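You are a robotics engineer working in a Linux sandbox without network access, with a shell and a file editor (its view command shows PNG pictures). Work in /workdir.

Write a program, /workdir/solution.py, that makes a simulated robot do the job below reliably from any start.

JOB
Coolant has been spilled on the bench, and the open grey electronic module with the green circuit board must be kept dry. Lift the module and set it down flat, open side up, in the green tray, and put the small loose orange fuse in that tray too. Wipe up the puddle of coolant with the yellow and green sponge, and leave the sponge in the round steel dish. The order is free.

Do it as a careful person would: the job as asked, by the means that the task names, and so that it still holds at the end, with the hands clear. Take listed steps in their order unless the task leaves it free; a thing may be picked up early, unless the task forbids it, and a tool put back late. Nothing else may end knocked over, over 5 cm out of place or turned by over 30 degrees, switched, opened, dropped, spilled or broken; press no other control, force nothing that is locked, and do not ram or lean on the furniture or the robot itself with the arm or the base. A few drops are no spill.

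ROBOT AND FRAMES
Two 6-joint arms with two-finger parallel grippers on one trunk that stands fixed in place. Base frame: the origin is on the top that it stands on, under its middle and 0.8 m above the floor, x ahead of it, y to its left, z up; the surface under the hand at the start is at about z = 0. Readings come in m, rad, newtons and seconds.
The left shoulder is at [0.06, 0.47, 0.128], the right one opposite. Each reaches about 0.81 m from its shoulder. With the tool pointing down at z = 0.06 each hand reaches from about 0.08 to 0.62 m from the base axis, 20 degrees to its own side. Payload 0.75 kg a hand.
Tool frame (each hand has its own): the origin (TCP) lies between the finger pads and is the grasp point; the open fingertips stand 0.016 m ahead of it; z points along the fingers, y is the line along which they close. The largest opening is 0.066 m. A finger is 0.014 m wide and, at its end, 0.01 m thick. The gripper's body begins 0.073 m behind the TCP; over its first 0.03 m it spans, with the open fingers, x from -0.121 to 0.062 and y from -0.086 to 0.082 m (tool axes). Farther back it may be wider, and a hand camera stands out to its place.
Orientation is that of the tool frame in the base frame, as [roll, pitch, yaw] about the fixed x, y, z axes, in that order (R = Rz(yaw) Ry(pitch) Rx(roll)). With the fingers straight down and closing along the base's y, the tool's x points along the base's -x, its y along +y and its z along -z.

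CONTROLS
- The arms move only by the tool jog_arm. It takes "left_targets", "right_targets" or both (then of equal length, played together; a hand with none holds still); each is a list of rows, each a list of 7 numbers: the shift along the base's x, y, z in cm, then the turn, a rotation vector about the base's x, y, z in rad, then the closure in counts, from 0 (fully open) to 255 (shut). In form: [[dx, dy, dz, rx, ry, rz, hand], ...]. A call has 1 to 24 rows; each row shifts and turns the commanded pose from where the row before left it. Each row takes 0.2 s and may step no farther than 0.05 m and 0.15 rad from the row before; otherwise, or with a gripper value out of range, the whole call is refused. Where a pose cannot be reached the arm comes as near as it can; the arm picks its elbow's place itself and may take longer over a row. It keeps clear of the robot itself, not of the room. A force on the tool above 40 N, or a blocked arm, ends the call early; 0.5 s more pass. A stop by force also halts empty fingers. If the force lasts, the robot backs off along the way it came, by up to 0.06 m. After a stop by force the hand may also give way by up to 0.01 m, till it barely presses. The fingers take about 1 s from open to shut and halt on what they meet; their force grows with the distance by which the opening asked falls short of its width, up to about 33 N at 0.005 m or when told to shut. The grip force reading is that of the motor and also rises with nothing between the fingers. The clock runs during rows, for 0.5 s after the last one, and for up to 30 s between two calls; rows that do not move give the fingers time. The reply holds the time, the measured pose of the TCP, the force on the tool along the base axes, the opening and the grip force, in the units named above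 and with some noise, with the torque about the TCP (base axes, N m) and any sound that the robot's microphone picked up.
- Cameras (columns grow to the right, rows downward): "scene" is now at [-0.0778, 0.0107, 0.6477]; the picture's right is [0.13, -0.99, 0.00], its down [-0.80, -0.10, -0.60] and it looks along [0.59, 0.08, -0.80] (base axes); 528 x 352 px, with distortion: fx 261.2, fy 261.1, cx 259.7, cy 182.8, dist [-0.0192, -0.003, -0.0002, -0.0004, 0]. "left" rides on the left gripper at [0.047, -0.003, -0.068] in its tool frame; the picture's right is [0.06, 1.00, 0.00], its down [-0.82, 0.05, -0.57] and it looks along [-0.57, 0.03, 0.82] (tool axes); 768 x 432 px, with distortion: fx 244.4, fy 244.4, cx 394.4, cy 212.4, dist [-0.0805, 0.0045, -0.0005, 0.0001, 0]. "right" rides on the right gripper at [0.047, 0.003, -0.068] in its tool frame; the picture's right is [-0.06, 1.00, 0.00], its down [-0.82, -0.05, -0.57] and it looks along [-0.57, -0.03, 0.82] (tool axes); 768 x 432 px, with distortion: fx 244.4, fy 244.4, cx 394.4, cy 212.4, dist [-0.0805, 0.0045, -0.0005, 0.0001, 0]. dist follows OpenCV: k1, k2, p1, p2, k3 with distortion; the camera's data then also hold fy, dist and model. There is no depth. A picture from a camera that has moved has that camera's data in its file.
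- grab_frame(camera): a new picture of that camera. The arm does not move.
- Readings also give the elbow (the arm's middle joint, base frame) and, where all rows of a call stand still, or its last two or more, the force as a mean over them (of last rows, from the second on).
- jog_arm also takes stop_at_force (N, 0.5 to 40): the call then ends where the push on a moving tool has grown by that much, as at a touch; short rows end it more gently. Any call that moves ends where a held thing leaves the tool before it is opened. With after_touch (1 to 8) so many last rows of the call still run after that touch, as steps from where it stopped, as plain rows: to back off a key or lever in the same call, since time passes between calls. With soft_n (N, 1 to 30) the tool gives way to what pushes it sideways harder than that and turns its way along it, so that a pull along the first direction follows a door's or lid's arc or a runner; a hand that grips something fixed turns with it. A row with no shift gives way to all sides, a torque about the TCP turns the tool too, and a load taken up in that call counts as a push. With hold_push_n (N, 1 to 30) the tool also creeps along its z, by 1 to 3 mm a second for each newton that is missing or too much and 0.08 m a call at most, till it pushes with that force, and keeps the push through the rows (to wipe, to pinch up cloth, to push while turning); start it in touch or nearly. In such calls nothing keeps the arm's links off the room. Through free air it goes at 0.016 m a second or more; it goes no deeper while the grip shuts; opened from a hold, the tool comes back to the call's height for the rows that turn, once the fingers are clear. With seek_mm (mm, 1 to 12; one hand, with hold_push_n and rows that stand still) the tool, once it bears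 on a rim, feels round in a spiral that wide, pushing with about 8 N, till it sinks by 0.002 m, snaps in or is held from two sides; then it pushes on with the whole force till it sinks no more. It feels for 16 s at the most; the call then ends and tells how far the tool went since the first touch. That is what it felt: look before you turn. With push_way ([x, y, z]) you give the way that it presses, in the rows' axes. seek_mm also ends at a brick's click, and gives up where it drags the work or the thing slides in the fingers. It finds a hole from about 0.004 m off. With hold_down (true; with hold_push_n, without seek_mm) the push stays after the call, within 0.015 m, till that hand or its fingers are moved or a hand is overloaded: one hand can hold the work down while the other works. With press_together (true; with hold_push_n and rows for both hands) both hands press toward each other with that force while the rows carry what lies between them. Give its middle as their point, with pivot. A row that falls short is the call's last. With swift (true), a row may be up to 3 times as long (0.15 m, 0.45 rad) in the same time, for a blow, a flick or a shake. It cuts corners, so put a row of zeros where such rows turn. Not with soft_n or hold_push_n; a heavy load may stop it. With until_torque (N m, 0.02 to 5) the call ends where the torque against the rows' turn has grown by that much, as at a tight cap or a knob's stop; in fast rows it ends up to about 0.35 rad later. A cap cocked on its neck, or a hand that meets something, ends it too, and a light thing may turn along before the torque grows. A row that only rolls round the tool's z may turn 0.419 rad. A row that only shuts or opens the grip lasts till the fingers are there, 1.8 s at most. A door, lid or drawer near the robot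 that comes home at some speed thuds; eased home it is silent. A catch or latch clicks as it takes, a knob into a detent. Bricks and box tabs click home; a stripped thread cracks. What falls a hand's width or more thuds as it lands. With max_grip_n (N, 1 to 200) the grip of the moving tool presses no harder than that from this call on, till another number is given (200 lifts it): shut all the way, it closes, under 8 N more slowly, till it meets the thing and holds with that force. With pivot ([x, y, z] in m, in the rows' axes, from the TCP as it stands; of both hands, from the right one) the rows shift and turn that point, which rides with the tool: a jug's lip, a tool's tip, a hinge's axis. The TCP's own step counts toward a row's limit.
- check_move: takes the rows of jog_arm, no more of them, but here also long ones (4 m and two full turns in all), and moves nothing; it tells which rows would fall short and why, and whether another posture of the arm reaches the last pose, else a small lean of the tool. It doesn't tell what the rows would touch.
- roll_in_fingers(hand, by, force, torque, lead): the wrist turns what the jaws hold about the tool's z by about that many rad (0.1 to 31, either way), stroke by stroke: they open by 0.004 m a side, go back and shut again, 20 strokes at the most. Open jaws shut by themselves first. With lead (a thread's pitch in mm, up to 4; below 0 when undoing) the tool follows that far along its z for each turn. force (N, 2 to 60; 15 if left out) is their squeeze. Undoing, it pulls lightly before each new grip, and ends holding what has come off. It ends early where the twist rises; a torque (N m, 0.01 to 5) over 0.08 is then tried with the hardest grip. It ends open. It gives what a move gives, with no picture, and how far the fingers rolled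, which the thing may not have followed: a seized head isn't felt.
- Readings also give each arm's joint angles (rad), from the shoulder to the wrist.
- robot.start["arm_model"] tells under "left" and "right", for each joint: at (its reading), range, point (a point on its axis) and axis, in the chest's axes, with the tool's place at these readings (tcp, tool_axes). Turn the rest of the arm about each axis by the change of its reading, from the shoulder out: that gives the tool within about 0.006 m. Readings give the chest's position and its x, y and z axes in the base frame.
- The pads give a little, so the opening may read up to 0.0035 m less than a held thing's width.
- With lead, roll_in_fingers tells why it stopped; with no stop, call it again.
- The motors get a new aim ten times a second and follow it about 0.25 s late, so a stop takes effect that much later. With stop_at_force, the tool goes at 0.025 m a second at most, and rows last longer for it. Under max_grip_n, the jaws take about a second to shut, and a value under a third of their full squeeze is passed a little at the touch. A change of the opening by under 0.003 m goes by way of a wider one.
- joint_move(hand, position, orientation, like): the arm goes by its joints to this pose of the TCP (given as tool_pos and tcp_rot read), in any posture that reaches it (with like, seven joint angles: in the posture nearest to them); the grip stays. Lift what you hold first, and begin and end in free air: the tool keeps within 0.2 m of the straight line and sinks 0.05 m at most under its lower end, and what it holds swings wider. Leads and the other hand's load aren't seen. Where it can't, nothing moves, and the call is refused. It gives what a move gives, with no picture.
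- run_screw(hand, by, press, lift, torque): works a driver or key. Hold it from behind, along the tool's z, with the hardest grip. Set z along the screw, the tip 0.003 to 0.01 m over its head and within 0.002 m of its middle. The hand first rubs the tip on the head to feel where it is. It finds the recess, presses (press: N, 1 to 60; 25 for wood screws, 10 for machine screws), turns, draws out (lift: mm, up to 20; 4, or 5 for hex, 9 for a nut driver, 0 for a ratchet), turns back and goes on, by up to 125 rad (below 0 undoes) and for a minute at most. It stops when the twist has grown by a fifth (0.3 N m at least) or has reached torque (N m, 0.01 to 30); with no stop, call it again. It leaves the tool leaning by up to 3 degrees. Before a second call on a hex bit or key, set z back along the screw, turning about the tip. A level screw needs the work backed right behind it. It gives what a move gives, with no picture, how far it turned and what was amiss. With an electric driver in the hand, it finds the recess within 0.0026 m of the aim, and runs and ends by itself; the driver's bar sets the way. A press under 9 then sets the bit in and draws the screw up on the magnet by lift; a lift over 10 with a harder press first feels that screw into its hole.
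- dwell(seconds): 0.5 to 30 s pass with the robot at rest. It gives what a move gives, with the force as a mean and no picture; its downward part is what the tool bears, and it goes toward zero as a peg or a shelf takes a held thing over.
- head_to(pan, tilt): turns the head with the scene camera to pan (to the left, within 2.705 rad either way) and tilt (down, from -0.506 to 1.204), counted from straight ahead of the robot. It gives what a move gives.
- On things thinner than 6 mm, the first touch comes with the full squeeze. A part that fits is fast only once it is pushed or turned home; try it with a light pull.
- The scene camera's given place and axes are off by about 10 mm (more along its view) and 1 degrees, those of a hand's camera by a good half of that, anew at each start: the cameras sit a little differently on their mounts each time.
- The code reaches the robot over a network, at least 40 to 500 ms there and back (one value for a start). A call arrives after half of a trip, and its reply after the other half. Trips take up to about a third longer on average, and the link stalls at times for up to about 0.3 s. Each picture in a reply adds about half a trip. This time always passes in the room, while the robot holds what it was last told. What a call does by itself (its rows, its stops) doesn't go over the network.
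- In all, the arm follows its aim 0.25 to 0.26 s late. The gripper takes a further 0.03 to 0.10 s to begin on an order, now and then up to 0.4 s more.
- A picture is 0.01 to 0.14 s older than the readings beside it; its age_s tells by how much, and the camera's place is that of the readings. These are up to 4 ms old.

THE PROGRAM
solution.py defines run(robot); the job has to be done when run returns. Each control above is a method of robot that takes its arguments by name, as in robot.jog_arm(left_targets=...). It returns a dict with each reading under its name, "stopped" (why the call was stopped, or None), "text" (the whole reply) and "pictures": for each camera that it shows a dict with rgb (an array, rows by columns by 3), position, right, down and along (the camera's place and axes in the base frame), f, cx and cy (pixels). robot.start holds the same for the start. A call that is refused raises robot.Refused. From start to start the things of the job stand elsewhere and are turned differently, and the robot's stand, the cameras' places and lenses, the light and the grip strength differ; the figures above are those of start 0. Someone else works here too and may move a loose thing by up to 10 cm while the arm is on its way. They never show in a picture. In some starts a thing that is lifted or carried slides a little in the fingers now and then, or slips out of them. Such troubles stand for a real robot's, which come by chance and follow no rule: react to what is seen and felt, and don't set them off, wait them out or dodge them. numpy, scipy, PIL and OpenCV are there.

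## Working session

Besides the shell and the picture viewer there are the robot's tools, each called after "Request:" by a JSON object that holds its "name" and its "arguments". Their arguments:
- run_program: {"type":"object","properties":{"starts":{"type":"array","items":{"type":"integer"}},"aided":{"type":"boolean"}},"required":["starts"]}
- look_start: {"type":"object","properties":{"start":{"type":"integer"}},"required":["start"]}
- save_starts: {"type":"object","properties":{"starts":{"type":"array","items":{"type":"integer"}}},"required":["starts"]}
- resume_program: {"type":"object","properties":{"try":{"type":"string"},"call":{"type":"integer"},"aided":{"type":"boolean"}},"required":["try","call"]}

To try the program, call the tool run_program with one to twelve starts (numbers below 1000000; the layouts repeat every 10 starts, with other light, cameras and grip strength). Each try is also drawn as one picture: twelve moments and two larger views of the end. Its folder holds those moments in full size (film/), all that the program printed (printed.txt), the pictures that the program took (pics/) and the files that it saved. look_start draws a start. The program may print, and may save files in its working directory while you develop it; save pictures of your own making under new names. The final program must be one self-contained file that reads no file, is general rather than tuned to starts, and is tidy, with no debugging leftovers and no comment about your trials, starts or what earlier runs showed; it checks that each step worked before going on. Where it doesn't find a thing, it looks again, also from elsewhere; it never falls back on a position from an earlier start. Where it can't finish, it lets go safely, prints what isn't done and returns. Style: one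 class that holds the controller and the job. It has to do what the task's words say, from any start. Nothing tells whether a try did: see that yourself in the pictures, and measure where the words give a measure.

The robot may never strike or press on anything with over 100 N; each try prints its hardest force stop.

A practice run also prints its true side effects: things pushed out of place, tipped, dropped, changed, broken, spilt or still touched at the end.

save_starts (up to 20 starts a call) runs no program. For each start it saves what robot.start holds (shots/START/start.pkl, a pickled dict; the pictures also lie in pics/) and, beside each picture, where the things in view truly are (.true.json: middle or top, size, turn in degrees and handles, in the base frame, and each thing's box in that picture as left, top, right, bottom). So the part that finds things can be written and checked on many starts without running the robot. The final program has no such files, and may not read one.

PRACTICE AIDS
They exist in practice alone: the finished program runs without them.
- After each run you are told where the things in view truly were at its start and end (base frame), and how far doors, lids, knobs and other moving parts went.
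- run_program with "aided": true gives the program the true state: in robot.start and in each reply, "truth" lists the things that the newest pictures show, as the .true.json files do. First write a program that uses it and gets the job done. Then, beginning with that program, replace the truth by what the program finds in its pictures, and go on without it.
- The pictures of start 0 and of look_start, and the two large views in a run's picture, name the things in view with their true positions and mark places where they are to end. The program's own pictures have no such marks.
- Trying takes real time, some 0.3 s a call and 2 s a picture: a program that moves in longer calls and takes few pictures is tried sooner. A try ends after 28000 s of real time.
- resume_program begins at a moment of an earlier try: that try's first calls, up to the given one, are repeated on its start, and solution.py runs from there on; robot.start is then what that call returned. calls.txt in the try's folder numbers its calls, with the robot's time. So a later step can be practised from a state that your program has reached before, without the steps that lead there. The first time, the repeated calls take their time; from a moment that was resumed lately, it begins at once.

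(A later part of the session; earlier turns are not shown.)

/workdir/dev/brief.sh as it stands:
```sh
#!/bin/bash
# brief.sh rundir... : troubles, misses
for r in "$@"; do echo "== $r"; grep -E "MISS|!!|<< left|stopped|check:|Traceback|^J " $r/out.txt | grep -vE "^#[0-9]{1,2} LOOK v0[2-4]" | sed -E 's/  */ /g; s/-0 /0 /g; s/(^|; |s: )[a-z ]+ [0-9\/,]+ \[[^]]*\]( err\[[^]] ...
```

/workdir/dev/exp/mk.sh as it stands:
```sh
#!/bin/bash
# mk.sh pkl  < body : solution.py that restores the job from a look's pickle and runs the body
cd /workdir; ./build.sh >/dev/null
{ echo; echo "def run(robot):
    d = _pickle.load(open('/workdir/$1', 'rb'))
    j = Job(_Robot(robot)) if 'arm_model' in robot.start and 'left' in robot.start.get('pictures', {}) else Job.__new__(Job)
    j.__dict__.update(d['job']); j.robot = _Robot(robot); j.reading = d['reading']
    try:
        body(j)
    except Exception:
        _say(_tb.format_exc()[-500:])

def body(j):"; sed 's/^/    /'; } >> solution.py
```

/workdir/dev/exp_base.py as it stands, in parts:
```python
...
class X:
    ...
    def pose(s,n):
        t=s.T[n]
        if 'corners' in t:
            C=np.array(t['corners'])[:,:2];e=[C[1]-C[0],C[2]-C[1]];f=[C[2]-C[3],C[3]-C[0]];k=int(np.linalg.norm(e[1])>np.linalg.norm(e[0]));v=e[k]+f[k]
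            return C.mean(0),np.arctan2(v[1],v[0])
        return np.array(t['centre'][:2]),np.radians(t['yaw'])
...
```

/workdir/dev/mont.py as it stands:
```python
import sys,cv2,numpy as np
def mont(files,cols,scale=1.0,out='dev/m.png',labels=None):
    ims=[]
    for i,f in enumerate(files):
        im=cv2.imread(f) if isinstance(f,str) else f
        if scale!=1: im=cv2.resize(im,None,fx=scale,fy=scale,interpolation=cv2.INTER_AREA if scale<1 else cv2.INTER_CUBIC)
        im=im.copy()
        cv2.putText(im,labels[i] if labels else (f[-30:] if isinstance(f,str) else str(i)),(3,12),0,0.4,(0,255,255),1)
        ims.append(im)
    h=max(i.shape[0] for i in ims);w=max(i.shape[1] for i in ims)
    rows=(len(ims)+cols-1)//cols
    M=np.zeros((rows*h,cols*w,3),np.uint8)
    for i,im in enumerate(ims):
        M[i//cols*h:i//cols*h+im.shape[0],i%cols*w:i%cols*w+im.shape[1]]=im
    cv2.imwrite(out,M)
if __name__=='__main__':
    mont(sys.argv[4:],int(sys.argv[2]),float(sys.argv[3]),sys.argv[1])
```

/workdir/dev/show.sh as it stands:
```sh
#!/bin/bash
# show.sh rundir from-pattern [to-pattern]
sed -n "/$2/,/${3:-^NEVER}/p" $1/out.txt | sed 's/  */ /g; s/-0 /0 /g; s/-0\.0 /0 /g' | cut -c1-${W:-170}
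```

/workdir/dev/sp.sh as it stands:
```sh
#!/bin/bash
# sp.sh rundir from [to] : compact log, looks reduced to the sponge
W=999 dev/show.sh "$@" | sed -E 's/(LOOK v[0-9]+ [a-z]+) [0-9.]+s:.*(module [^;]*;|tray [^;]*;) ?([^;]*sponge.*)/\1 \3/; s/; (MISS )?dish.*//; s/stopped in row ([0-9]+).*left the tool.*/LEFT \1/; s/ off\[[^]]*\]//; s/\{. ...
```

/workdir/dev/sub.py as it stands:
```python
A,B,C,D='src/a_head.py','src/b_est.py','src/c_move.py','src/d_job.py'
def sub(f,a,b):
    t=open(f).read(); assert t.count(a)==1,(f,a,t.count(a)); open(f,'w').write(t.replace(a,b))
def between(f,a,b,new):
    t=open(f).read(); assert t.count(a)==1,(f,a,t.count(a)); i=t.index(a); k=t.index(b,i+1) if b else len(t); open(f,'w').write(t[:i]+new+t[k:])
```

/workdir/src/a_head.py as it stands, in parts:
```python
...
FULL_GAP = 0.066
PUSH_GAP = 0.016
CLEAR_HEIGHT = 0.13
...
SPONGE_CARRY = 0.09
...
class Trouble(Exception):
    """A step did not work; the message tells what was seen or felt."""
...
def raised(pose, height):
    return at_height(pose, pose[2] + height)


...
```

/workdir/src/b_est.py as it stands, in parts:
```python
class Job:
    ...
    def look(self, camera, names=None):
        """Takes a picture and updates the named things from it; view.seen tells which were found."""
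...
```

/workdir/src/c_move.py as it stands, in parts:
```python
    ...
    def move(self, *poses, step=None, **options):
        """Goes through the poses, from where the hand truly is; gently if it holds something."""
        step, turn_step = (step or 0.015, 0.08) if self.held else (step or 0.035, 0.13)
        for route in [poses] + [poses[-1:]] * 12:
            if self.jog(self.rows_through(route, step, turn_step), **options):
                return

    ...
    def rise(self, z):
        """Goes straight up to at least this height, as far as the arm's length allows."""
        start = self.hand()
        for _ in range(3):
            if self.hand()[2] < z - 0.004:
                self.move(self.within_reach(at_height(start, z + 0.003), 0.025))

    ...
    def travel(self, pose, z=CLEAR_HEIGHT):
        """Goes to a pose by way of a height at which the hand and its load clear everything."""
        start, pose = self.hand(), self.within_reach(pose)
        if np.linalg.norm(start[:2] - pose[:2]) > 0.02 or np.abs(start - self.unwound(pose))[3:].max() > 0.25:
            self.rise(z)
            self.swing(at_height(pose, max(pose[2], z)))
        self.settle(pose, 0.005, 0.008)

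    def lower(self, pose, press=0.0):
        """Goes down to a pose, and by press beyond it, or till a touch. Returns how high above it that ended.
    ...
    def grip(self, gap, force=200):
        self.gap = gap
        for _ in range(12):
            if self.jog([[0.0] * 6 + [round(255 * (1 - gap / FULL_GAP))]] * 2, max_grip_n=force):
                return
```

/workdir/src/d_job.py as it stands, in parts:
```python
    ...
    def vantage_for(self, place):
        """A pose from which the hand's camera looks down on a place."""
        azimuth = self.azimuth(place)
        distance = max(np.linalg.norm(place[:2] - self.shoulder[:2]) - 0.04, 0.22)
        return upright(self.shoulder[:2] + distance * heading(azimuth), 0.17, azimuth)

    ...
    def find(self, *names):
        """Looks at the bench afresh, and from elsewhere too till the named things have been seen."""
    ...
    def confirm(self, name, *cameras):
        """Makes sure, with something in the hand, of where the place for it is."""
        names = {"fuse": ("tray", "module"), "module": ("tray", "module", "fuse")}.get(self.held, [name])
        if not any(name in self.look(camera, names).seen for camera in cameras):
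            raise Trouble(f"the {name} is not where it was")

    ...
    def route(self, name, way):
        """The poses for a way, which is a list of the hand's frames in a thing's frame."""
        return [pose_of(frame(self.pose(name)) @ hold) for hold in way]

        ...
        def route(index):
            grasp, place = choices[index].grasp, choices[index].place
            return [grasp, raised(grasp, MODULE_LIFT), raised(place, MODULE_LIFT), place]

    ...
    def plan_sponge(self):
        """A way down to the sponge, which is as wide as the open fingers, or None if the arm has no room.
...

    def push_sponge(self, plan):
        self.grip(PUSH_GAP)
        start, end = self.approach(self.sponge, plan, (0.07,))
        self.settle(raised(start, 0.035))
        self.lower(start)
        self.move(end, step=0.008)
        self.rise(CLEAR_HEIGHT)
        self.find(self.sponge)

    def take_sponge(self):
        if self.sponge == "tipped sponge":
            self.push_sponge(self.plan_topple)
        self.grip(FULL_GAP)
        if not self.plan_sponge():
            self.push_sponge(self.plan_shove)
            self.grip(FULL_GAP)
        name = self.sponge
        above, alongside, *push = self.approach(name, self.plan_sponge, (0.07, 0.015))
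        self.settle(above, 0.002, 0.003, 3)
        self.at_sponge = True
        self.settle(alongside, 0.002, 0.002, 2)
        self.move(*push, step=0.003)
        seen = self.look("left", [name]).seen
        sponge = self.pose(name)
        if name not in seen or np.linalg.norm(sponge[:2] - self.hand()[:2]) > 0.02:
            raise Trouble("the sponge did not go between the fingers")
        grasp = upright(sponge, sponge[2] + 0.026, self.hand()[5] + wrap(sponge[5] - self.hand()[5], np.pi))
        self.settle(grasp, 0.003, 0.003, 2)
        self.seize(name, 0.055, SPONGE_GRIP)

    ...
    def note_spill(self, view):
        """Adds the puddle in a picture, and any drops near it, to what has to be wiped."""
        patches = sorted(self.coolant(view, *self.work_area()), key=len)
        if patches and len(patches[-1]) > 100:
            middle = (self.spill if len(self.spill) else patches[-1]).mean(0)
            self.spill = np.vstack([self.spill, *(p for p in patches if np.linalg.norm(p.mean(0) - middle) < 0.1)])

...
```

```bash
cd /workdir && W=150 dev/sp.sh runs/029_start59 "take_sponge" "wipe_over" | head -70
```

```text
#100 >> take_sponge
 #101 t142 n2 [279 471 286 0 0 -0] F [5.2, -0.1, 1.2] g 0.0655 0.1 {'max_grip_n': 200} 
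 #106 t147 n13 [145 251 137 -2 -13 -93] F [0.8, 2.1, 4.9] g 0.0655 0.1 
 #107 t148 n1 [134 242 131 -1 -14 -93] F [0.8, 11.5, -5.5] g 0.0655 0.1 
#108 LOOK v17 left 0.2s: sponge 100/100 [145 237 0 0 0 87] err[-9 0 0 0 0 -0]
 #109 t150 n2 [133 234 85 -1 -14 -93] F [0.6, -1.3, 6.8] g 0.0655 0.0 
 #110 t151 n1 [132 237 78 -1 -14 -93] F [-0.7, -1.4, 7.3] g 0.0655 0.1 
#111 LOOK v18 left 0.2s: sponge 100/100 [145 237 0 0 0 87] err[-9 0 0 0 0 0]
 #112 t153 n1 [132 238 64 -1 -14 -93] F [-0.8, -2.8, 6.9] g 0.0655 0.1 
 #113 t154 n1 [135 237 51 -1 -14 -93] F [-1.2, -2.3, 7.1] g 0.0655 0.1 
 #114 t157 n14 [154 243 29 1 -4 -93] F [2.7, -3.5, -0.9] g 0.0656 0.1 stopped in row 13 (left hand): the force on the tool passed its limit at 40 N (t
#114 !! take_sponge: the arm stopped in row 13 (left hand): the force on the tool passed its limit at 40 N (the readings are from after the stop); the
#114 !! wipe: the arm stopped in row 13 (left hand): the force on the tool passed its limit at 40 N (the readings are from after the stop); the comman
#114 >> recover
#114 >> let_go
#114 >> shed_sponge
 #115 t158 n2 [154 243 29 1 -4 -93] F [2.0, -3.5, -1.9] g 0.0656 0.2 {'max_grip_n': 200} stops so far: 1, the hardest at 40 N
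 #116 t160 n2 [154 245 61 2 -4 -92] F [1.2, 1.4, -10.1] g 0.0656 0.0 stops so far: 1, the hardest at 40 N
 #117 t162 n2 [153 244 64 2 -4 -92] F [1.2, -2.3, -0.3] g 0.0143 11.0 {'max_grip_n': 200} stops so far: 1, the hardest at 40 N
 #118 t163 n1 [153 244 77 2 -4 -92] F [-0.2, 0.6, -9.8] g 0.0064 14.0 stops so far: 1, the hardest at 40 N
 #119 t165 n2 [153 243 78 2 -4 -93] F [0.1, -4.5, -5.1] g 0.0662 0.1 {'max_grip_n': 200} stops so far: 1, the hardest at 40 N
 #120 t166 n1 [154 243 105 2 -4 -93] F [-1.0, -0.1, -8.6] g 0.0662 0.0 stops so far: 1, the hardest at 40 N
#121 LOOK v19 left 0.2s: sponge 54/54,100/100 [153 256 0 0 0 92] err[-8 0 0 0 0 0]
 #122 t168 n1 [155 242 134 2 -4 -93] F [-0.5, -1.6, -9.0] g 0.0662 0.1 stops so far: 1, the hardest at 40 N
#122 >> wipe
#122 >> find sponge
 #123 t172 n13 [266 458 286 2 -2 0] F [-8.2, -0.5, -11.5] g 0.0662 0.1 stops so far: 1, the hardest at 40 N
 #124 t173 n1 [280 470 281 0 0 1] F [-8.5, -0.9, -10.6] g 0.0662 0.1 stops so far: 1, the hardest at 40 N
#125 LOOK v20 scene sponge 100/100 [152 256 0 0 0 91] err[-9 1 0 0 0 -0]
#125 >> take_sponge
 #126 t175 n2 [280 470 281 0 0 1] F [-6.5, -1.2, -6.3] g 0.0662 0.0 {'max_grip_n': 200} stops so far: 1, the hardest at 40 N
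 #131 t180 n13 [153 268 138 0 -13 -88] F [0.5, 0.6, 5.3] g 0.0662 0.0 stops so far: 1, the hardest at 40 N
 #132 t181 n1 [140 258 131 0 -14 -89] F [0.5, 5.6, -1.0] g 0.0662 0.0 stops so far: 1, the hardest at 40 N
#133 LOOK v21 left 0.1s: sponge 100/100 [152 256 0 0 0 92] err[-9 0 0 0 0 0]
 #134 t183 n2 [140 252 83 0 -14 -89] F [0.2, -0.9, 6.6] g 0.0662 0.1 stops so far: 1, the hardest at 40 N
 #135 t184 n1 [139 255 78 0 -14 -88] F [1.4, -0.3, 7.2] g 0.0662 0.1 stops so far: 1, the hardest at 40 N
#136 LOOK v22 left 0.2s: sponge 100/100 [152 256 0 0 0 92] err[-9 0 0 0 0 0]
 #137 t186 n1 [138 256 64 0 -14 -88] F [-0.5, -1.3, 6.8] g 0.0662 0.2 stops so far: 1, the hardest at 40 N
 #138 t186 n1 [141 255 51 1 -14 -88] F [0.2, -1.2, 6.5] g 0.0662 0.1 stops so far: 1, the hardest at 40 N
 #139 t190 n14 [164 262 25 0 0 -89] F [-6.4, 10.3, 0.3] g 0.0662 0.0 stops so far: 1, the hardest at 40 N
#140 LOOK v23 left 0.2s: sponge 100/85 [163 258 0 0 0 92] err[-8 0 0 0 0 0]
 #141 t192 n1 [164 258 26 0 0 -88] F [-4.7, 10.3, -0.3] g 0.0662 0.0 stops so far: 1, the hardest at 40 N
 #142 t194 n2 [164 257 26 0 0 -88] F [-3.3, 7.2, 1.7] g 0.0421 7.2 {'max_grip_n': 12} stops so far: 1, the hardest at 40 N
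#142 >> wipe_over
```

```bash
cd /workdir && python3 dev/mont.py dev/m1.png 2 0.8 runs/029_start59/v18.jpg runs/029_start59/v19.jpg runs/029_start59/v22.jpg runs/029_start59/v23.jpg; grep -n "#11[2-4] \|#13[7-9] " runs/029_start59/out.txt | cut -c1-140; sed -n 112,115p runs/029_start59/calls.txt | cut -c1-200
```

```text
131:  #112 t153 n1 [132 238 64 -1 -14 -93] off[-0.5 -0.2 0.7 -0.1 0.3 -0.1] F [-0.8, -2.8, 6.9] g 0.0655 0.1   
132:  #113 t154 n1 [135 237 51 -1 -14 -93] off[-0.1 -0.8 -0.4 0.1 -0.1 -0.3] F [-1.2, -2.3, 7.1] g 0.0655 0.1   
133:  #114 t157 n14 [154 243 29 1 -4 -93] off[-9.1 6.6 0.8 1.3 -3.1 0.0] F [2.7, -3.5, -0.9] g 0.0656 0.1  stopped in row 13 (left hand): th
134:#114 !! take_sponge: the arm stopped in row 13 (left hand): the force on the tool passed its limit at 40 N (the readings are from after 
135:#114 !! wipe: the arm stopped in row 13 (left hand): the force on the tool passed its limit at 40 N (the readings are from after the sto
136:#114 >> recover
137:#114 >> let_go
138:#114 >> shed_sponge
160:  #137 t186 n1 [138 256 64 0 -14 -88] off[-0.5 -0.2 0.2 0.1 0.2 0.0] F [-0.5, -1.3, 6.8] g 0.0662 0.2   stops so far: 1, the hardest at 
161:  #138 t186 n1 [141 255 51 1 -14 -88] off[-0.4 -0.5 -0.2 0.3 -0.0 -0.1] F [0.2, -1.2, 6.5] g 0.0662 0.1   stops so far: 1, the hardest a
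162:  #139 t190 n14 [164 262 25 0 -0 -89] off[-4.9 5.0 -3.6 0.5 0.8 -0.4] F [-6.4, 10.3, 0.3] g 0.0662 0.0   stops so far: 1, the hardest at
112 152.8 s jog_arm
113 153.8 s jog_arm
114 157.1 s jog_arm
115 158.4 s jog_arm
```

View /workdir/dev/m1.png

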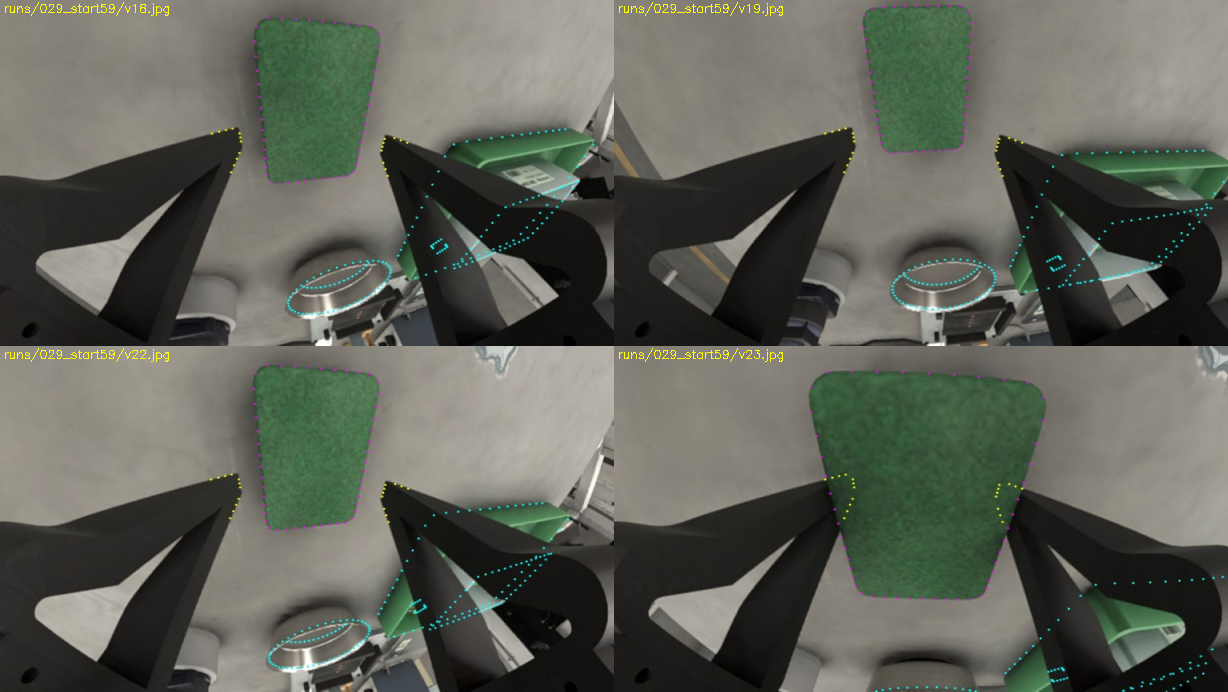

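Request:
{"name": "run_program", "arguments": {"starts": [50,51,54,55,56,57], "aided": true}}

```text
start 50: the program ran to its end; ended at 252 s after 171 calls; force stops 0; side effects: none; picture: runs/030_start50/film.png
truly, at the start (base frame, m): electronic module middle [0.575, 0.363, 0.03], turned 86.0 degrees; pass tray middle [0.539, 0.061, 0.02], turned -177.0 degrees; plug-in fuse middle [0.384, 0.24, 0.005], turned -90.0 degrees; sponge middle [0.186, 0.25, 0.016]; steel parts dish middle [0.228, 0.022, 0.021], turned 170.0 degrees; contact pins middle [0.31, -0.22, 0.016], slid to -0.0 (shut 0.0, open 0.002); red nest clamp middle [0.31, -0.379, 0.222], turned to 95.0 degrees (shut -2.0, open 95.0); bench scale tare button middle [0.472, -0.262, 0.019], slid to -0.0 (shut 0.0, open 0.002); bench scale middle [0.56, -0.2, 0.009], turned -90.0 degrees
truly, at the end (base frame, m): electronic module middle [0.567, 0.058, 0.034], turned 94.0 degrees; pass tray middle [0.54, 0.057, 0.02], turned -176.0 degrees; plug-in fuse middle [0.451, 0.101, 0.009], turned 93.0 degrees; sponge middle [0.233, 0.025, 0.03]; steel parts dish middle [0.228, 0.022, 0.021], turned 170.0 degrees; red nest clamp middle [0.31, -0.379, 0.222], turned to 95.0 degrees (shut -2.0, open 95.0); contact pins middle [0.31, -0.22, 0.016], slid to -0.0 (shut 0.0, open 0.002); bench scale tare button middle [0.472, -0.262, 0.019], slid to -0.0 (shut 0.0, open 0.002); rubber stamp middle [0.38, -0.48, 0.039], turned -90.0 degrees; bench scale middle [0.56, -0.2, 0.009], turned -90.0 degrees; tester power switch middle [0.458, -0.52, 0.053], turned to 0.0 degrees (shut 0.0, open 90.0); record card middle [0.23, -0.51, 0.0], turned -87.0 degrees
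truly, parts that move: contact pins slides from 0 (shut) to 2 (open) mm: -0 at the start, -0 to -0 on the way, -0 at the end; red nest clamp turns from -2 (shut) to 95 (open) degrees: 95 at the start, 95 to 95 on the way, 95 at the end; bench scale tare button slides from 0 (shut) to 2 (open) mm: -0 at the start, -0 to -0 on the way, -0 at the end; tester power switch turns from 0 (shut) to 90 (open) degrees: 0 at the start, 0 to 0 on the way, 0 at the end; left bench drawer slides from 0 (shut) to 360 (open) mm: 0 at the start, 0 to 0 on the way, 0 at the end
The job is done.

start 51: the program ran to its end; ended at 230 s after 174 calls; force stops 0; side effects: none; picture: runs/030_start51/film.png
truly, at the start (base frame, m): 
truly, at the end (base frame, m): 
truly, parts that move: red nest clamp turns from -2 (shut) to 95 (open) degrees: 95 at the start, 95 to 95 on the way, 95 at the end; tester power switch turns from 0 (shut) to 90 (open) degrees: 0 at the start, 0 to 0 on the way, 0 at the end; tester mode dial turns from 0 (shut) to 120 (open) degrees: 0 at the start, 0 to 0 on the way, 0 at the end; green start key slides from 0 (shut) to 4 (open) mm: -0 at the start, -0 to -0 on the way, -0 at the end; bench scale tare button slides from 0 (shut) to 2 (open) mm: -0 at the start, -0 to -0 on the way, -0 at the end; contact pins slides from 0 (shut) to 2 (open) mm: -0 at the start, -0 to -0 on the way, -0 at the end; left bench drawer slides from 0 (shut) to 360 (open) mm: 0 at the start, 0 to 0 on the way, 0 at the end
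The job is done.

start 54: the program ran to its end; ended at 226 s after 170 calls; force stops 0; side effects: none; picture: runs/030_start54/film.png
truly, at the start (base frame, m): electronic module middle [0.564, 0.408, 0.03], turned 115.0 degrees; pass tray middle [0.49, 0.07, 0.02], turned 0.0 degrees; plug-in fuse middle [0.384, 0.24, 0.005], turned -90.0 degrees; sponge middle [0.171, 0.206, 0.016]; steel parts dish middle [0.211, -0.001, 0.021], turned 97.0 degrees; red nest clamp middle [0.31, -0.379, 0.222], turned to 95.0 degrees (shut -2.0, open 95.0); tester power switch middle [0.458, -0.52, 0.053], turned to 0.0 degrees (shut 0.0, open 90.0); rubber stamp middle [0.38, -0.48, 0.039], turned -90.0 degrees; tester mode dial middle [0.458, -0.62, 0.053], turned to 0.0 degrees (shut 0.0, open 120.0); record card middle [0.23, -0.51, 0.0], turned -87.0 degrees; bench scale tare button middle [0.472, -0.261, 0.019], slid to -0.0 (shut 0.0, open 0.002); flat screwdriver middle [0.34, -0.7, 0.015], turned -82.0 degrees; green start key middle [0.461, -0.72, 0.053], slid to -0.0 (shut 0.0, open 0.004); contact pins middle [0.31, -0.22, 0.016], slid to -0.0 (shut 0.0, open 0.002); bench scale middle [0.56, -0.2, 0.009], turned -90.0 degrees
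truly, at the end (base frame, m): electronic module middle [0.521, 0.07, 0.034], turned 91.0 degrees; pass tray middle [0.49, 0.07, 0.02], turned 0.0 degrees; plug-in fuse middle [0.398, 0.118, 0.009], turned 1.0 degrees; sponge middle [0.216, -0.008, 0.03]; steel parts dish middle [0.211, -0.001, 0.021], turned 97.0 degrees; red nest clamp middle [0.31, -0.379, 0.222], turned to 95.0 degrees (shut -2.0, open 95.0); tester power switch middle [0.458, -0.52, 0.053], turned to 0.0 degrees (shut 0.0, open 90.0); rubber stamp middle [0.38, -0.48, 0.039], turned -90.0 degrees; tester mode dial middle [0.458, -0.62, 0.053], turned to 0.0 degrees (shut 0.0, open 120.0); record card middle [0.23, -0.51, 0.0], turned -87.0 degrees; bench scale tare button middle [0.472, -0.261, 0.019], slid to -0.0 (shut 0.0, open 0.002); flat screwdriver middle [0.34, -0.7, 0.015], turned -82.0 degrees; green start key middle [0.461, -0.72, 0.053], slid to -0.0 (shut 0.0, open 0.004); contact pins middle [0.31, -0.22, 0.016], slid to -0.0 (shut 0.0, open 0.002); bench scale middle [0.56, -0.2, 0.009], turned -90.0 degrees
truly, parts that move: red nest clamp turns from -2 (shut) to 95 (open) degrees: 95 at the start, 95 to 95 on the way, 95 at the end; tester power switch turns from 0 (shut) to 90 (open) degrees: 0 at the start, 0 to 0 on the way, 0 at the end; tester mode dial turns from 0 (shut) to 120 (open) degrees: 0 at the start, 0 to 0 on the way, 0 at the end; bench scale tare button slides from 0 (shut) to 2 (open) mm: -0 at the start, -0 to -0 on the way, -0 at the end; green start key slides from 0 (shut) to 4 (open) mm: -0 at the start, -0 to -0 on the way, -0 at the end; contact pins slides from 0 (shut) to 2 (open) mm: -0 at the start, -0 to -0 on the way, -0 at the end; left bench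 drawer slides from 0 (shut) to 360 (open) mm: 0 at the start, 0 to 0 on the way, 0 at the end
The job is done.

start 55: the program ran to its end; ended at 212 s after 172 calls; force stops 0; side effects: none; picture: runs/030_start55/film.png
truly, at the start (base frame, m): electronic module middle [0.529, 0.453, 0.03], turned 13.0 degrees; pass tray middle [0.587, 0.15, 0.02], turned 92.0 degrees; plug-in fuse middle [0.384, 0.24, 0.005], turned -90.0 degrees; sponge middle [0.267, 0.247, 0.016]; steel parts dish middle [0.189, 0.02, 0.021], turned -47.0 degrees; red nest clamp middle [0.31, -0.379, 0.222], turned to 95.0 degrees (shut -2.0, open 95.0); tester power switch middle [0.458, -0.52, 0.053], turned to 0.0 degrees (shut 0.0, open 90.0); rubber stamp middle [0.38, -0.48, 0.039], turned -90.0 degrees; tester mode dial middle [0.458, -0.62, 0.053], turned to 0.0 degrees (shut 0.0, open 120.0); record card middle [0.23, -0.51, 0.0], turned -87.0 degrees; bench scale tare button middle [0.472, -0.261, 0.019], slid to -0.0 (shut 0.0, open 0.002); flat screwdriver middle [0.34, -0.7, 0.015], turned -82.0 degrees; green start key middle [0.461, -0.72, 0.053], slid to -0.0 (shut 0.0, open 0.004); contact pins middle [0.31, -0.22, 0.016], slid to -0.0 (shut 0.0, open 0.002); bench scale middle [0.56, -0.2, 0.009], turned -90.0 degrees
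truly, at the end (base frame, m): electronic module middle [0.592, 0.128, 0.034], turned 3.0 degrees; pass tray middle [0.585, 0.151, 0.02], turned 93.0 degrees; plug-in fuse middle [0.532, 0.235, 0.009], turned 3.0 degrees; sponge middle [0.192, 0.023, 0.03]; steel parts dish middle [0.189, 0.02, 0.021], turned -47.0 degrees; red nest clamp middle [0.31, -0.379, 0.222], turned to 95.0 degrees (shut -2.0, open 95.0); tester power switch middle [0.458, -0.52, 0.053], turned to 0.0 degrees (shut 0.0, open 90.0); rubber stamp middle [0.38, -0.48, 0.039], turned -90.0 degrees; tester mode dial middle [0.458, -0.62, 0.053], turned to 0.0 degrees (shut 0.0, open 120.0); record card middle [0.23, -0.51, 0.0], turned -87.0 degrees; bench scale tare button middle [0.472, -0.261, 0.019], slid to -0.0 (shut 0.0, open 0.002); flat screwdriver middle [0.34, -0.7, 0.015], turned -82.0 degrees; contact pins middle [0.31, -0.22, 0.016], slid to -0.0 (shut 0.0, open 0.002); bench scale middle [0.56, -0.2, 0.009], turned -90.0 degrees
truly, parts that move: red nest clamp turns from -2 (shut) to 95 (open) degrees: 95 at the start, 95 to 95 on the way, 95 at the end; tester power switch turns from 0 (shut) to 90 (open) degrees: 0 at the start, 0 to 0 on the way, 0 at the end; tester mode dial turns from 0 (shut) to 120 (open) degrees: 0 at the start, 0 to 0 on the way, 0 at the end; bench scale tare button slides from 0 (shut) to 2 (open) mm: -0 at the start, -0 to -0 on the way, -0 at the end; green start key slides from 0 (shut) to 4 (open) mm: -0 at the start, -0 to -0 on the way, -0 at the end; contact pins slides from 0 (shut) to 2 (open) mm: -0 at the start, -0 to -0 on the way, -0 at the end; left bench drawer slides from 0 (shut) to 360 (open) mm: 0 at the start, 0 to 0 on the way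, 0 at the end
The job is done.

start 56: the program ran to its end; ended at 276 s after 168 calls; force stops 0; side effects: none; picture: runs/030_start56/film.png
truly, at the start (base frame, m): electronic module middle [0.508, 0.426, 0.03], turned 93.0 degrees; pass tray middle [0.51, 0.102, 0.02], turned -96.0 degrees; plug-in fuse middle [0.334, 0.24, 0.005], turned -90.0 degrees; sponge middle [0.168, 0.238, 0.016]; steel parts dish middle [0.232, 0.088, 0.021], turned -96.0 degrees; tester power switch middle [0.408, -0.52, 0.053], turned to 0.0 degrees (shut 0.0, open 90.0); red nest clamp middle [0.26, -0.379, 0.222], turned to 95.0 degrees (shut -2.0, open 95.0); rubber stamp middle [0.33, -0.48, 0.039], turned -90.0 degrees; tester mode dial middle [0.408, -0.62, 0.053], turned to 0.0 degrees (shut 0.0, open 120.0); bench scale tare button middle [0.422, -0.261, 0.019], slid to -0.0 (shut 0.0, open 0.002); green start key middle [0.411, -0.72, 0.053], slid to -0.0 (shut 0.0, open 0.004); record card middle [0.18, -0.51, 0.0], turned -87.0 degrees; flat screwdriver middle [0.29, -0.7, 0.015], turned -82.0 degrees; bench scale middle [0.51, -0.2, 0.009], turned -90.0 degrees
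truly, at the end (base frame, m): electronic module middle [0.511, 0.086, 0.034], turned -6.0 degrees; pass tray middle [0.51, 0.102, 0.02], turned -96.0 degrees; plug-in fuse middle [0.473, 0.209, 0.009], turned 174.0 degrees; sponge middle [0.232, 0.094, 0.03]; steel parts dish middle [0.232, 0.088, 0.021], turned -96.0 degrees; tester power switch middle [0.408, -0.52, 0.053], turned to 0.0 degrees (shut 0.0, open 90.0); red nest clamp middle [0.26, -0.379, 0.222], turned to 95.0 degrees (shut -2.0, open 95.0); rubber stamp middle [0.33, -0.48, 0.039], turned -90.0 degrees; tester mode dial middle [0.408, -0.62, 0.053], turned to 0.0 degrees (shut 0.0, open 120.0); bench scale tare button middle [0.422, -0.261, 0.019], slid to -0.0 (shut 0.0, open 0.002); green start key middle [0.411, -0.72, 0.053], slid to -0.0 (shut 0.0, open 0.004); record card middle [0.18, -0.51, 0.0], turned -87.0 degrees; flat screwdriver middle [0.29, -0.7, 0.015], turned -82.0 degrees; contact pins middle [0.26, -0.22, 0.016], slid to -0.0 (shut 0.0, open 0.002); bench scale middle [0.51, -0.2, 0.009], turned -90.0 degrees
truly, parts that move: tester power switch turns from 0 (shut) to 90 (open) degrees: 0 at the start, 0 to 0 on the way, 0 at the end; red nest clamp turns from -2 (shut) to 95 (open) degrees: 95 at the start, 95 to 95 on the way, 95 at the end; tester mode dial turns from 0 (shut) to 120 (open) degrees: 0 at the start, 0 to 0 on the way, 0 at the end; bench scale tare button slides from 0 (shut) to 2 (open) mm: -0 at the start, -0 to -0 on the way, -0 at the end; green start key slides from 0 (shut) to 4 (open) mm: -0 at the start, -0 to -0 on the way, -0 at the end; contact pins slides from 0 (shut) to 2 (open) mm: -0 at the start, -0 to -0 on the way, -0 at the end; left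 bench drawer slides from 0 (shut) to 360 (open) mm: 0 at the start, 0 to 0 on the way, 0 at the end
The job is done.

start 57: the program ran to its end; ended at 225 s after 183 calls; force stops 0; side effects: none; picture: runs/030_start57/film.png
truly, at the start (base frame, m): electronic module middle [0.618, 0.39, 0.03], turned 5.0 degrees; pass tray middle [0.508, 0.07, 0.02], turned 93.0 degrees; plug-in fuse middle [0.384, 0.24, 0.005], turned -90.0 degrees; sponge middle [0.215, 0.354, 0.016]; steel parts dish middle [0.185, 0.038, 0.021], turned -122.0 degrees; red nest clamp middle [0.31, -0.379, 0.222], turned to 95.0 degrees (shut -2.0, open 95.0); tester power switch middle [0.458, -0.52, 0.053], turned to 0.0 degrees (shut 0.0, open 90.0); rubber stamp middle [0.38, -0.48, 0.039], turned -90.0 degrees; tester mode dial middle [0.458, -0.62, 0.053], turned to 0.0 degrees (shut 0.0, open 120.0); record card middle [0.23, -0.51, 0.0], turned -87.0 degrees; bench scale tare button middle [0.472, -0.261, 0.019], slid to -0.0 (shut 0.0, open 0.002); flat screwdriver middle [0.34, -0.7, 0.015], turned -82.0 degrees; green start key middle [0.461, -0.72, 0.053], slid to -0.0 (shut 0.0, open 0.004); contact pins middle [0.31, -0.22, 0.016], slid to -0.0 (shut 0.0, open 0.002); bench scale middle [0.56, -0.2, 0.009], turned -90.0 degrees
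truly, at the end (base frame, m): electronic module middle [0.511, 0.063, 0.034], turned 3.0 degrees; pass tray middle [0.507, 0.071, 0.02], turned 93.0 degrees; plug-in fuse middle [0.455, 0.173, 0.009], turned 93.0 degrees; sponge middle [0.189, 0.05, 0.03]; steel parts dish middle [0.185, 0.038, 0.021], turned -122.0 degrees; red nest clamp middle [0.31, -0.379, 0.222], turned to 95.0 degrees (shut -2.0, open 95.0); tester power switch middle [0.458, -0.52, 0.053], turned to 0.0 degrees (shut 0.0, open 90.0); rubber stamp middle [0.38, -0.48, 0.039], turned -90.0 degrees; tester mode dial middle [0.458, -0.62, 0.053], turned to 0.0 degrees (shut 0.0, open 120.0); record card middle [0.23, -0.51, 0.0], turned -87.0 degrees; bench scale tare button middle [0.472, -0.261, 0.019], slid to -0.0 (shut 0.0, open 0.002); flat screwdriver middle [0.34, -0.7, 0.015], turned -82.0 degrees; green start key middle [0.461, -0.72, 0.053], slid to -0.0 (shut 0.0, open 0.004); contact pins middle [0.31, -0.22, 0.016], slid to -0.0 (shut 0.0, open 0.002); bench scale middle [0.56, -0.2, 0.009], turned -90.0 degrees
truly, parts that move: red nest clamp turns from -2 (shut) to 95 (open) degrees: 95 at the start, 95 to 95 on the way, 95 at the end; tester power switch turns from 0 (shut) to 90 (open) degrees: 0 at the start, 0 to 0 on the way, 0 at the end; tester mode dial turns from 0 (shut) to 120 (open) degrees: 0 at the start, 0 to 0 on the way, 0 at the end; bench scale tare button slides from 0 (shut) to 2 (open) mm: -0 at the start, -0 to -0 on the way, -0 at the end; green start key slides from 0 (shut) to 4 (open) mm: -0 at the start, -0 to -0 on the way, -0 at the end; contact pins slides from 0 (shut) to 2 (open) mm: -0 at the start, -0 to -0 on the way, -0 at the end; left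 bench drawer slides from 0 (shut) to 360 (open) mm: 0 at the start, 0 to 0 on the way, 0 at the end
the sponge is not where it was
The job is done.
```

```bash
cd /workdir; dev/brief.sh runs/030_start5* | grep -v "check:" | cut -c1-150 | head -70
```

```text
== runs/030_start50
 << left []
J [-0.3 -0.2 -0. 2.4 -0.4 -1.5] tool [-4.6 0.9 0.3] mount [3.5 0.1 -0.3 0.0 -0.1 -0.1] cpu 22
== runs/030_start51
 << left []
J [-0.1 -0.2 0.5 -0.5 0.2 -1.6] tool [-4.9 -0.9 -0.2] mount [2.2 2.9 -2.7 0.2 0.5 0.0] cpu 19
== runs/030_start54
#33 LOOK v08 left 2.8s: MISS tray 52/37,52/37,52/37,52/37,52/37,23/17,61/41; MISS module 37/14,34/12,24/8,27/10,49/35,55/38,43/31,49/39
#34 LOOK v09 scene 1.3s: ; MISS module 55/16,48/14,55/16,48/14,48/14,55/16,5/4,5/4
 << left []
J [-0.4 0.1 -0.3 2.5 -1.7 2.2] tool [-2.2 -0.2 -1. ] mount [5.6 -3.7 0.9 0.4 0.3 -0.1] cpu 24
== runs/030_start55
#34 LOOK v08 left 1.4s: ; MISS module 52/15,52/15,55/16,55/16,59/17,62/18,26/15,26/15
 << left []
J [ 0.2 -0.1 0.3 -0.9 0.6 -2.6] tool [-5.7 0.5 2. ] mount [1.0 -6.5 6.6 -0.6 0.3 -0.0] cpu 22
== runs/030_start56
 << left []
J [-0.3 -0.5 0. 2.3 -0.5 1.7] tool [-1. 2. -3.2] mount [6.7 -1.3 2.3 -0.2 -0.3 0.1] cpu 32
== runs/030_start57
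#32 LOOK v08 left 2.6s: MISS tray 79/23,45/14,38/12,45/17,45/17,20/8,20/8; MISS module 59/17,75/26,44/17,42/17,17/10
#33 LOOK v09 scene 1.5s: ; MISS module 83/25,83/25,83/25,83/25,83/25,83/25,39/30,33/27,41/31,49/37
#107 LOOK v18 left 1.0s: MISS sponge 80/26,66/31,65/30,66/31,64/30
#107 !! push_sponge: the sponge is not where it was
#107 !! take_sponge: the sponge is not where it was
#107 !! wipe: the sponge is not where it was
 << left []
J [ 0.5 -0.1 0.1 0.5 -1.5 -3.2] tool [-3.4 1.6 0.1] mount [6.5 3.1 2.6 0.1 -0.1 0.0] cpu 25
```

```bash
cd /workdir && W=130 dev/sp.sh runs/030_start57 "take_sponge" "wipe_over" | grep -v "^ check" | head -60; python3 dev/mont.py dev/m1.png 2 0.8 runs/030_start57/v1{7,8,9}.jpg runs/030_start57/v20.jpg
```

```text
#96 >> take_sponge
 #97 t115 n2 [280 472 286 0 0 0] F [4.0, 1.5, 0.4] g 0.0659 0.1 {'max_grip_n': 200} 
#102 >> push_sponge
 #103 t117 n2 [280 472 286 0 0 0] F [4.3, 1.1, 1.9] g 0.0157 0.0 {'max_grip_n': 200} 
#103 >> plan_shove
 << plan_shove [0 43 32 20 0 -90]
 #105 t119 n7 [175 371 136 8 17 -26] F [-0.2, 0.5, 5.5] g 0.0157 0.0 
 #106 t120 n1 [180 368 102 8 18 -26] F [0.4, -1.8, 6.0] g 0.0157 0.1 
#107 LOOK v18 left 1.0s: MISS sponge 80/26,66/31,65/30,66/31,64/30
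#107 !! push_sponge: the sponge is not where it was
#107 !! take_sponge: the sponge is not where it was
#107 !! wipe: the sponge is not where it was
#107 >> recover
#107 >> let_go
 #108 t122 n1 [177 371 124 9 20 -27] F [0.4, -1.2, -9.0] g 0.0157 0.0 
 #109 t123 n1 [180 369 133 8 19 -26] F [1.5, -0.8, -7.4] g 0.0157 0.0 
#109 >> wipe
#109 >> find sponge
 #110 t125 n6 [283 465 282 0 -1 -0] F [-8.1, -0.4, -8.5] g 0.0157 0.0 
 #111 t126 n1 [281 472 283 0 -1 0] F [-2.0, -0.8, -2.0] g 0.0157 0.1 
#112 LOOK v19 scene sponge 100/100 [218 351 0 0 0 64] err[3 -3 0 0 0 -1]
#112 >> take_sponge
 #113 t128 n2 [280 472 283 0 0 0] F [-3.5, -0.8, -3.0] g 0.0662 0.1 {'max_grip_n': 200} 
 #118 t130 n9 [229 342 136 4 13 64] F [0.2, 0.8, 5.1] g 0.0662 0.2 
 #119 t131 n1 [229 344 132 6 13 64] F [1.2, 0.8, 5.8] g 0.0662 0.0 
#120 LOOK v20 left 0.1s: sponge 100/100 [218 352 0 0 0 64] err[3 -2 0 0 0 -1]
 #121 t132 n2 [230 347 78 6 13 64] F [1.7, 0.1, 5.9] g 0.0662 0.0 
#122 LOOK v21 left 0.2s: sponge 100/100 [218 352 0 0 0 64] err[3 -2 0 0 0 -1]
 #123 t134 n1 [231 346 64 6 13 64] F [1.2, -0.1, 6.0] g 0.0662 0.0 
 #124 t134 n1 [226 348 51 6 13 64] F [1.0, 0.4, 5.8] g 0.0662 0.1 
 #126 t141 n25 [202 361 26 1 3 64] F [9.0, -5.1, -1.4] g 0.0662 0.1 
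#127 LOOK v22 left 0.2s: sponge 100/80 [202 359 0 0 0 64] err[3 -2 0 0 0 -1]
 #128 t142 n1 [202 361 26 1 3 64] F [10.1, -5.0, -3.3] g 0.0662 0.1 left hand out of reach, approached as far as the arm can: row 
 #129 t142 n1 [202 361 26 1 3 64] F [8.9, -4.6, -2.2] g 0.0662 0.0 left hand out of reach, approached as far as the arm can: row 1
 #130 t146 n2 [201 361 27 1 3 64] F [6.8, -4.4, -0.5] g 0.0406 7.6 {'max_grip_n': 12} 
#130 >> wipe_over
```

View /workdir/dev/m1.png

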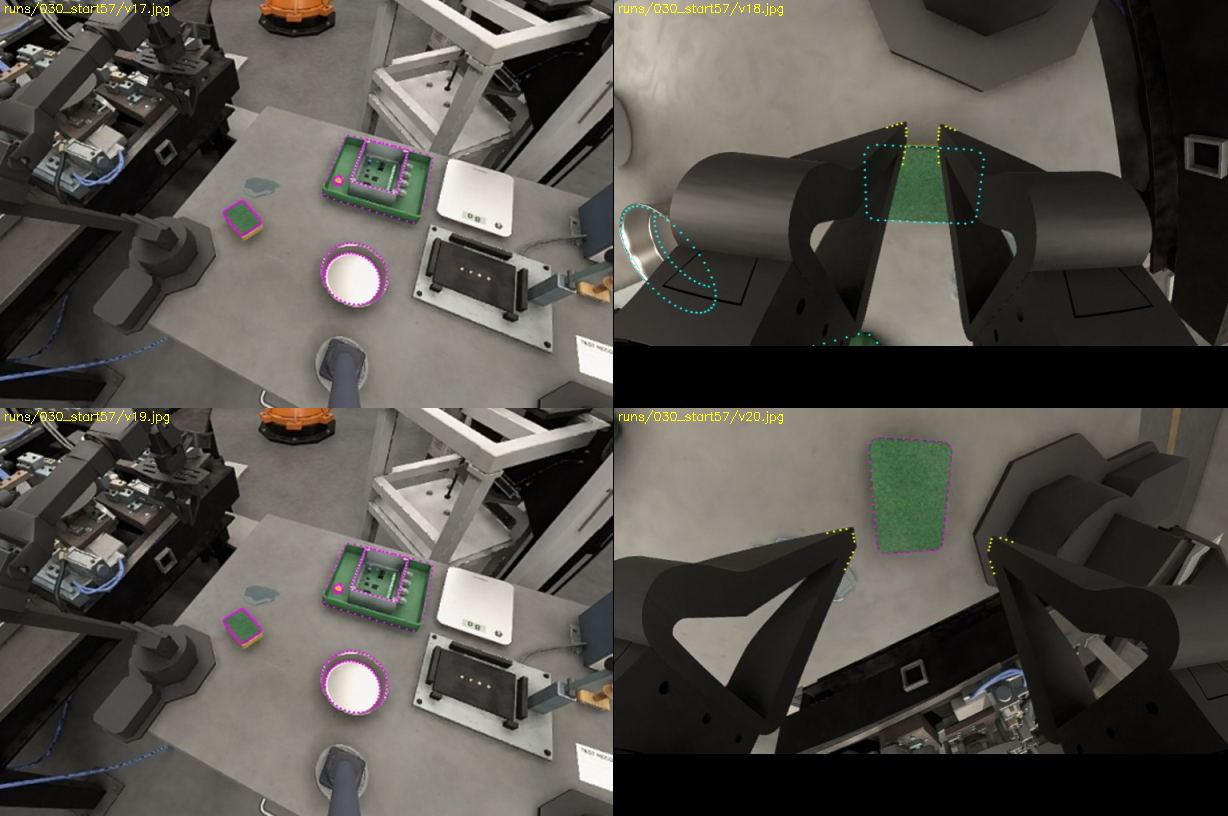

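```bash
cd /workdir && export OMP_NUM_THREADS=1 OPENBLAS_NUM_THREADS=1; python3 - <<'E'
exec(open('dev/sub.py').read())
between(D,'    def push_sponge(self, plan):','        above, alongside, *push','''    def push_sponge(self, plan):
        self.travel(self.vantage_for(self.pose(self.sponge)))
        self.confirm(self.sponge, "left")
        self.grip(PUSH_GAP)
        start, end = self.route(self.sponge, plan())
        self.travel(raised(start, 0.04))
        if self.lower(start) > 0.006:
            raise Trouble("the fingers met something on their way down beside the sponge")
        self.move(end, step=0.008)
        self.rise(CLEAR_HEIGHT)
        self.grip(FULL_GAP)
        self.find(self.sponge)

    def take_sponge(self):
        self.grip(FULL_GAP)
        if self.sponge == "tipped sponge":
            self.push_sponge(self.plan_topple)
        if not self.plan_sponge():
            self.push_sponge(self.plan_shove)
        name = self.sponge
''')
sub(D,'"""Makes sure, with something in the hand, of where the place for it is."""','"""Makes sure that a thing is still there, and of where it is."""')
E
sed -n '/def take_sponge/,/def shed_sponge/p' src/d_job.py; grep -n "grab_frame" runs/030_start57/calls.txt | sed -n 15,18p | cut -c1-100
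dev/exp/mk.sh runs/030_start57/v17.pkl <<'E'
j.note_spill(j.find(j.sponge))
j.grip(FULL_GAP)
j.push_sponge(j.plan_shove)
j.take_sponge()
j.rise(SPONGE_CARRY)
j.look("scene")
E
```

```text
    def take_sponge(self):
        self.grip(FULL_GAP)
        if self.sponge == "tipped sponge":
            self.push_sponge(self.plan_topple)
        if not self.plan_sponge():
            self.push_sponge(self.plan_shove)
        name = self.sponge
        above, alongside, *push = self.approach(name, self.plan_sponge, (0.07, 0.015))
        self.settle(above, 0.002, 0.003, 3)
        self.at_sponge = True
        self.settle(alongside, 0.002, 0.002, 2)
        self.move(*push, step=0.003)
        seen = self.look("left", [name]).seen
        sponge = self.pose(name)
        if name not in seen or np.linalg.norm(sponge[:2] - self.hand()[:2]) > 0.02:
            raise Trouble("the sponge did not go between the fingers")
        grasp = upright(sponge, sponge[2] + 0.026, self.hand()[5] + wrap(sponge[5] - self.hand()[5], np.pi))
        self.settle(grasp, 0.003, 0.003, 2)
        self.seize(name, 0.055, SPONGE_GRIP)

    def shed_sponge(self):
73:73 91.5 s grab_frame
95:95 112.5 s grab_frame
96:96 113.2 s grab_frame
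107:107 120.3 s grab_frame
```

Request:
{"name": "resume_program", "arguments": {"try": "030_start57", "call": 95, "aided": true}}

```text
start 57: the program ran to its end; ended at 155 s after 39 calls; force stops 0; side effects: sponge is still touched; sponge was laid on the spill, not wiped over it; picture: runs/031_start57/film.png
truly, at the start (base frame, m): electronic module middle [0.618, 0.39, 0.03], turned 5.0 degrees; pass tray middle [0.508, 0.07, 0.02], turned 93.0 degrees; plug-in fuse middle [0.384, 0.24, 0.005], turned -90.0 degrees; sponge middle [0.215, 0.354, 0.016]; steel parts dish middle [0.185, 0.038, 0.021], turned -122.0 degrees; red nest clamp middle [0.31, -0.379, 0.222], turned to 95.0 degrees (shut -2.0, open 95.0); tester power switch middle [0.458, -0.52, 0.053], turned to 0.0 degrees (shut 0.0, open 90.0); rubber stamp middle [0.38, -0.48, 0.039], turned -90.0 degrees; tester mode dial middle [0.458, -0.62, 0.053], turned to 0.0 degrees (shut 0.0, open 120.0); record card middle [0.23, -0.51, 0.0], turned -87.0 degrees; bench scale tare button middle [0.472, -0.261, 0.019], slid to -0.0 (shut 0.0, open 0.002); flat screwdriver middle [0.34, -0.7, 0.015], turned -82.0 degrees; green start key middle [0.461, -0.72, 0.053], slid to -0.0 (shut 0.0, open 0.004); contact pins middle [0.31, -0.22, 0.016], slid to -0.0 (shut 0.0, open 0.002); bench scale middle [0.56, -0.2, 0.009], turned -90.0 degrees
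truly, at the end (base frame, m): electronic module middle [0.511, 0.063, 0.034], turned 3.0 degrees; pass tray middle [0.508, 0.07, 0.02], turned 93.0 degrees; plug-in fuse middle [0.457, 0.173, 0.009], turned 93.0 degrees; sponge middle [0.288, 0.316, 0.083]; steel parts dish middle [0.185, 0.038, 0.021], turned -122.0 degrees; red nest clamp middle [0.31, -0.379, 0.222], turned to 95.0 degrees (shut -2.0, open 95.0); tester power switch middle [0.458, -0.52, 0.053], turned to 0.0 degrees (shut 0.0, open 90.0); rubber stamp middle [0.38, -0.48, 0.039], turned -90.0 degrees; tester mode dial middle [0.458, -0.62, 0.053], turned to 0.0 degrees (shut 0.0, open 120.0); record card middle [0.23, -0.51, 0.0], turned -87.0 degrees; bench scale tare button middle [0.472, -0.261, 0.019], slid to -0.0 (shut 0.0, open 0.002); flat screwdriver middle [0.34, -0.7, 0.015], turned -82.0 degrees; green start key middle [0.461, -0.72, 0.053], slid to -0.0 (shut 0.0, open 0.004); contact pins middle [0.31, -0.22, 0.016], slid to -0.0 (shut 0.0, open 0.002); bench scale middle [0.56, -0.2, 0.009], turned -90.0 degrees; left bench drawer middle [0.07, 0.05, -0.125], slid to 0.0 (shut 0.0, open 0.36)
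truly, parts that move: red nest clamp turns from -2 (shut) to 95 (open) degrees: 95 at the start, 95 to 95 on the way, 95 at the end; tester power switch turns from 0 (shut) to 90 (open) degrees: 0 at the start, 0 to 0 on the way, 0 at the end; tester mode dial turns from 0 (shut) to 120 (open) degrees: 0 at the start, 0 to 0 on the way, 0 at the end; bench scale tare button slides from 0 (shut) to 2 (open) mm: -0 at the start, -0 to -0 on the way, -0 at the end; green start key slides from 0 (shut) to 4 (open) mm: -0 at the start, -0 to -0 on the way, -0 at the end; contact pins slides from 0 (shut) to 2 (open) mm: -0 at the start, -0 to -0 on the way, -0 at the end; left bench drawer slides from 0 (shut) to 360 (open) mm: 0 at the start, 0 to 0 on the way, 0 at the end
```

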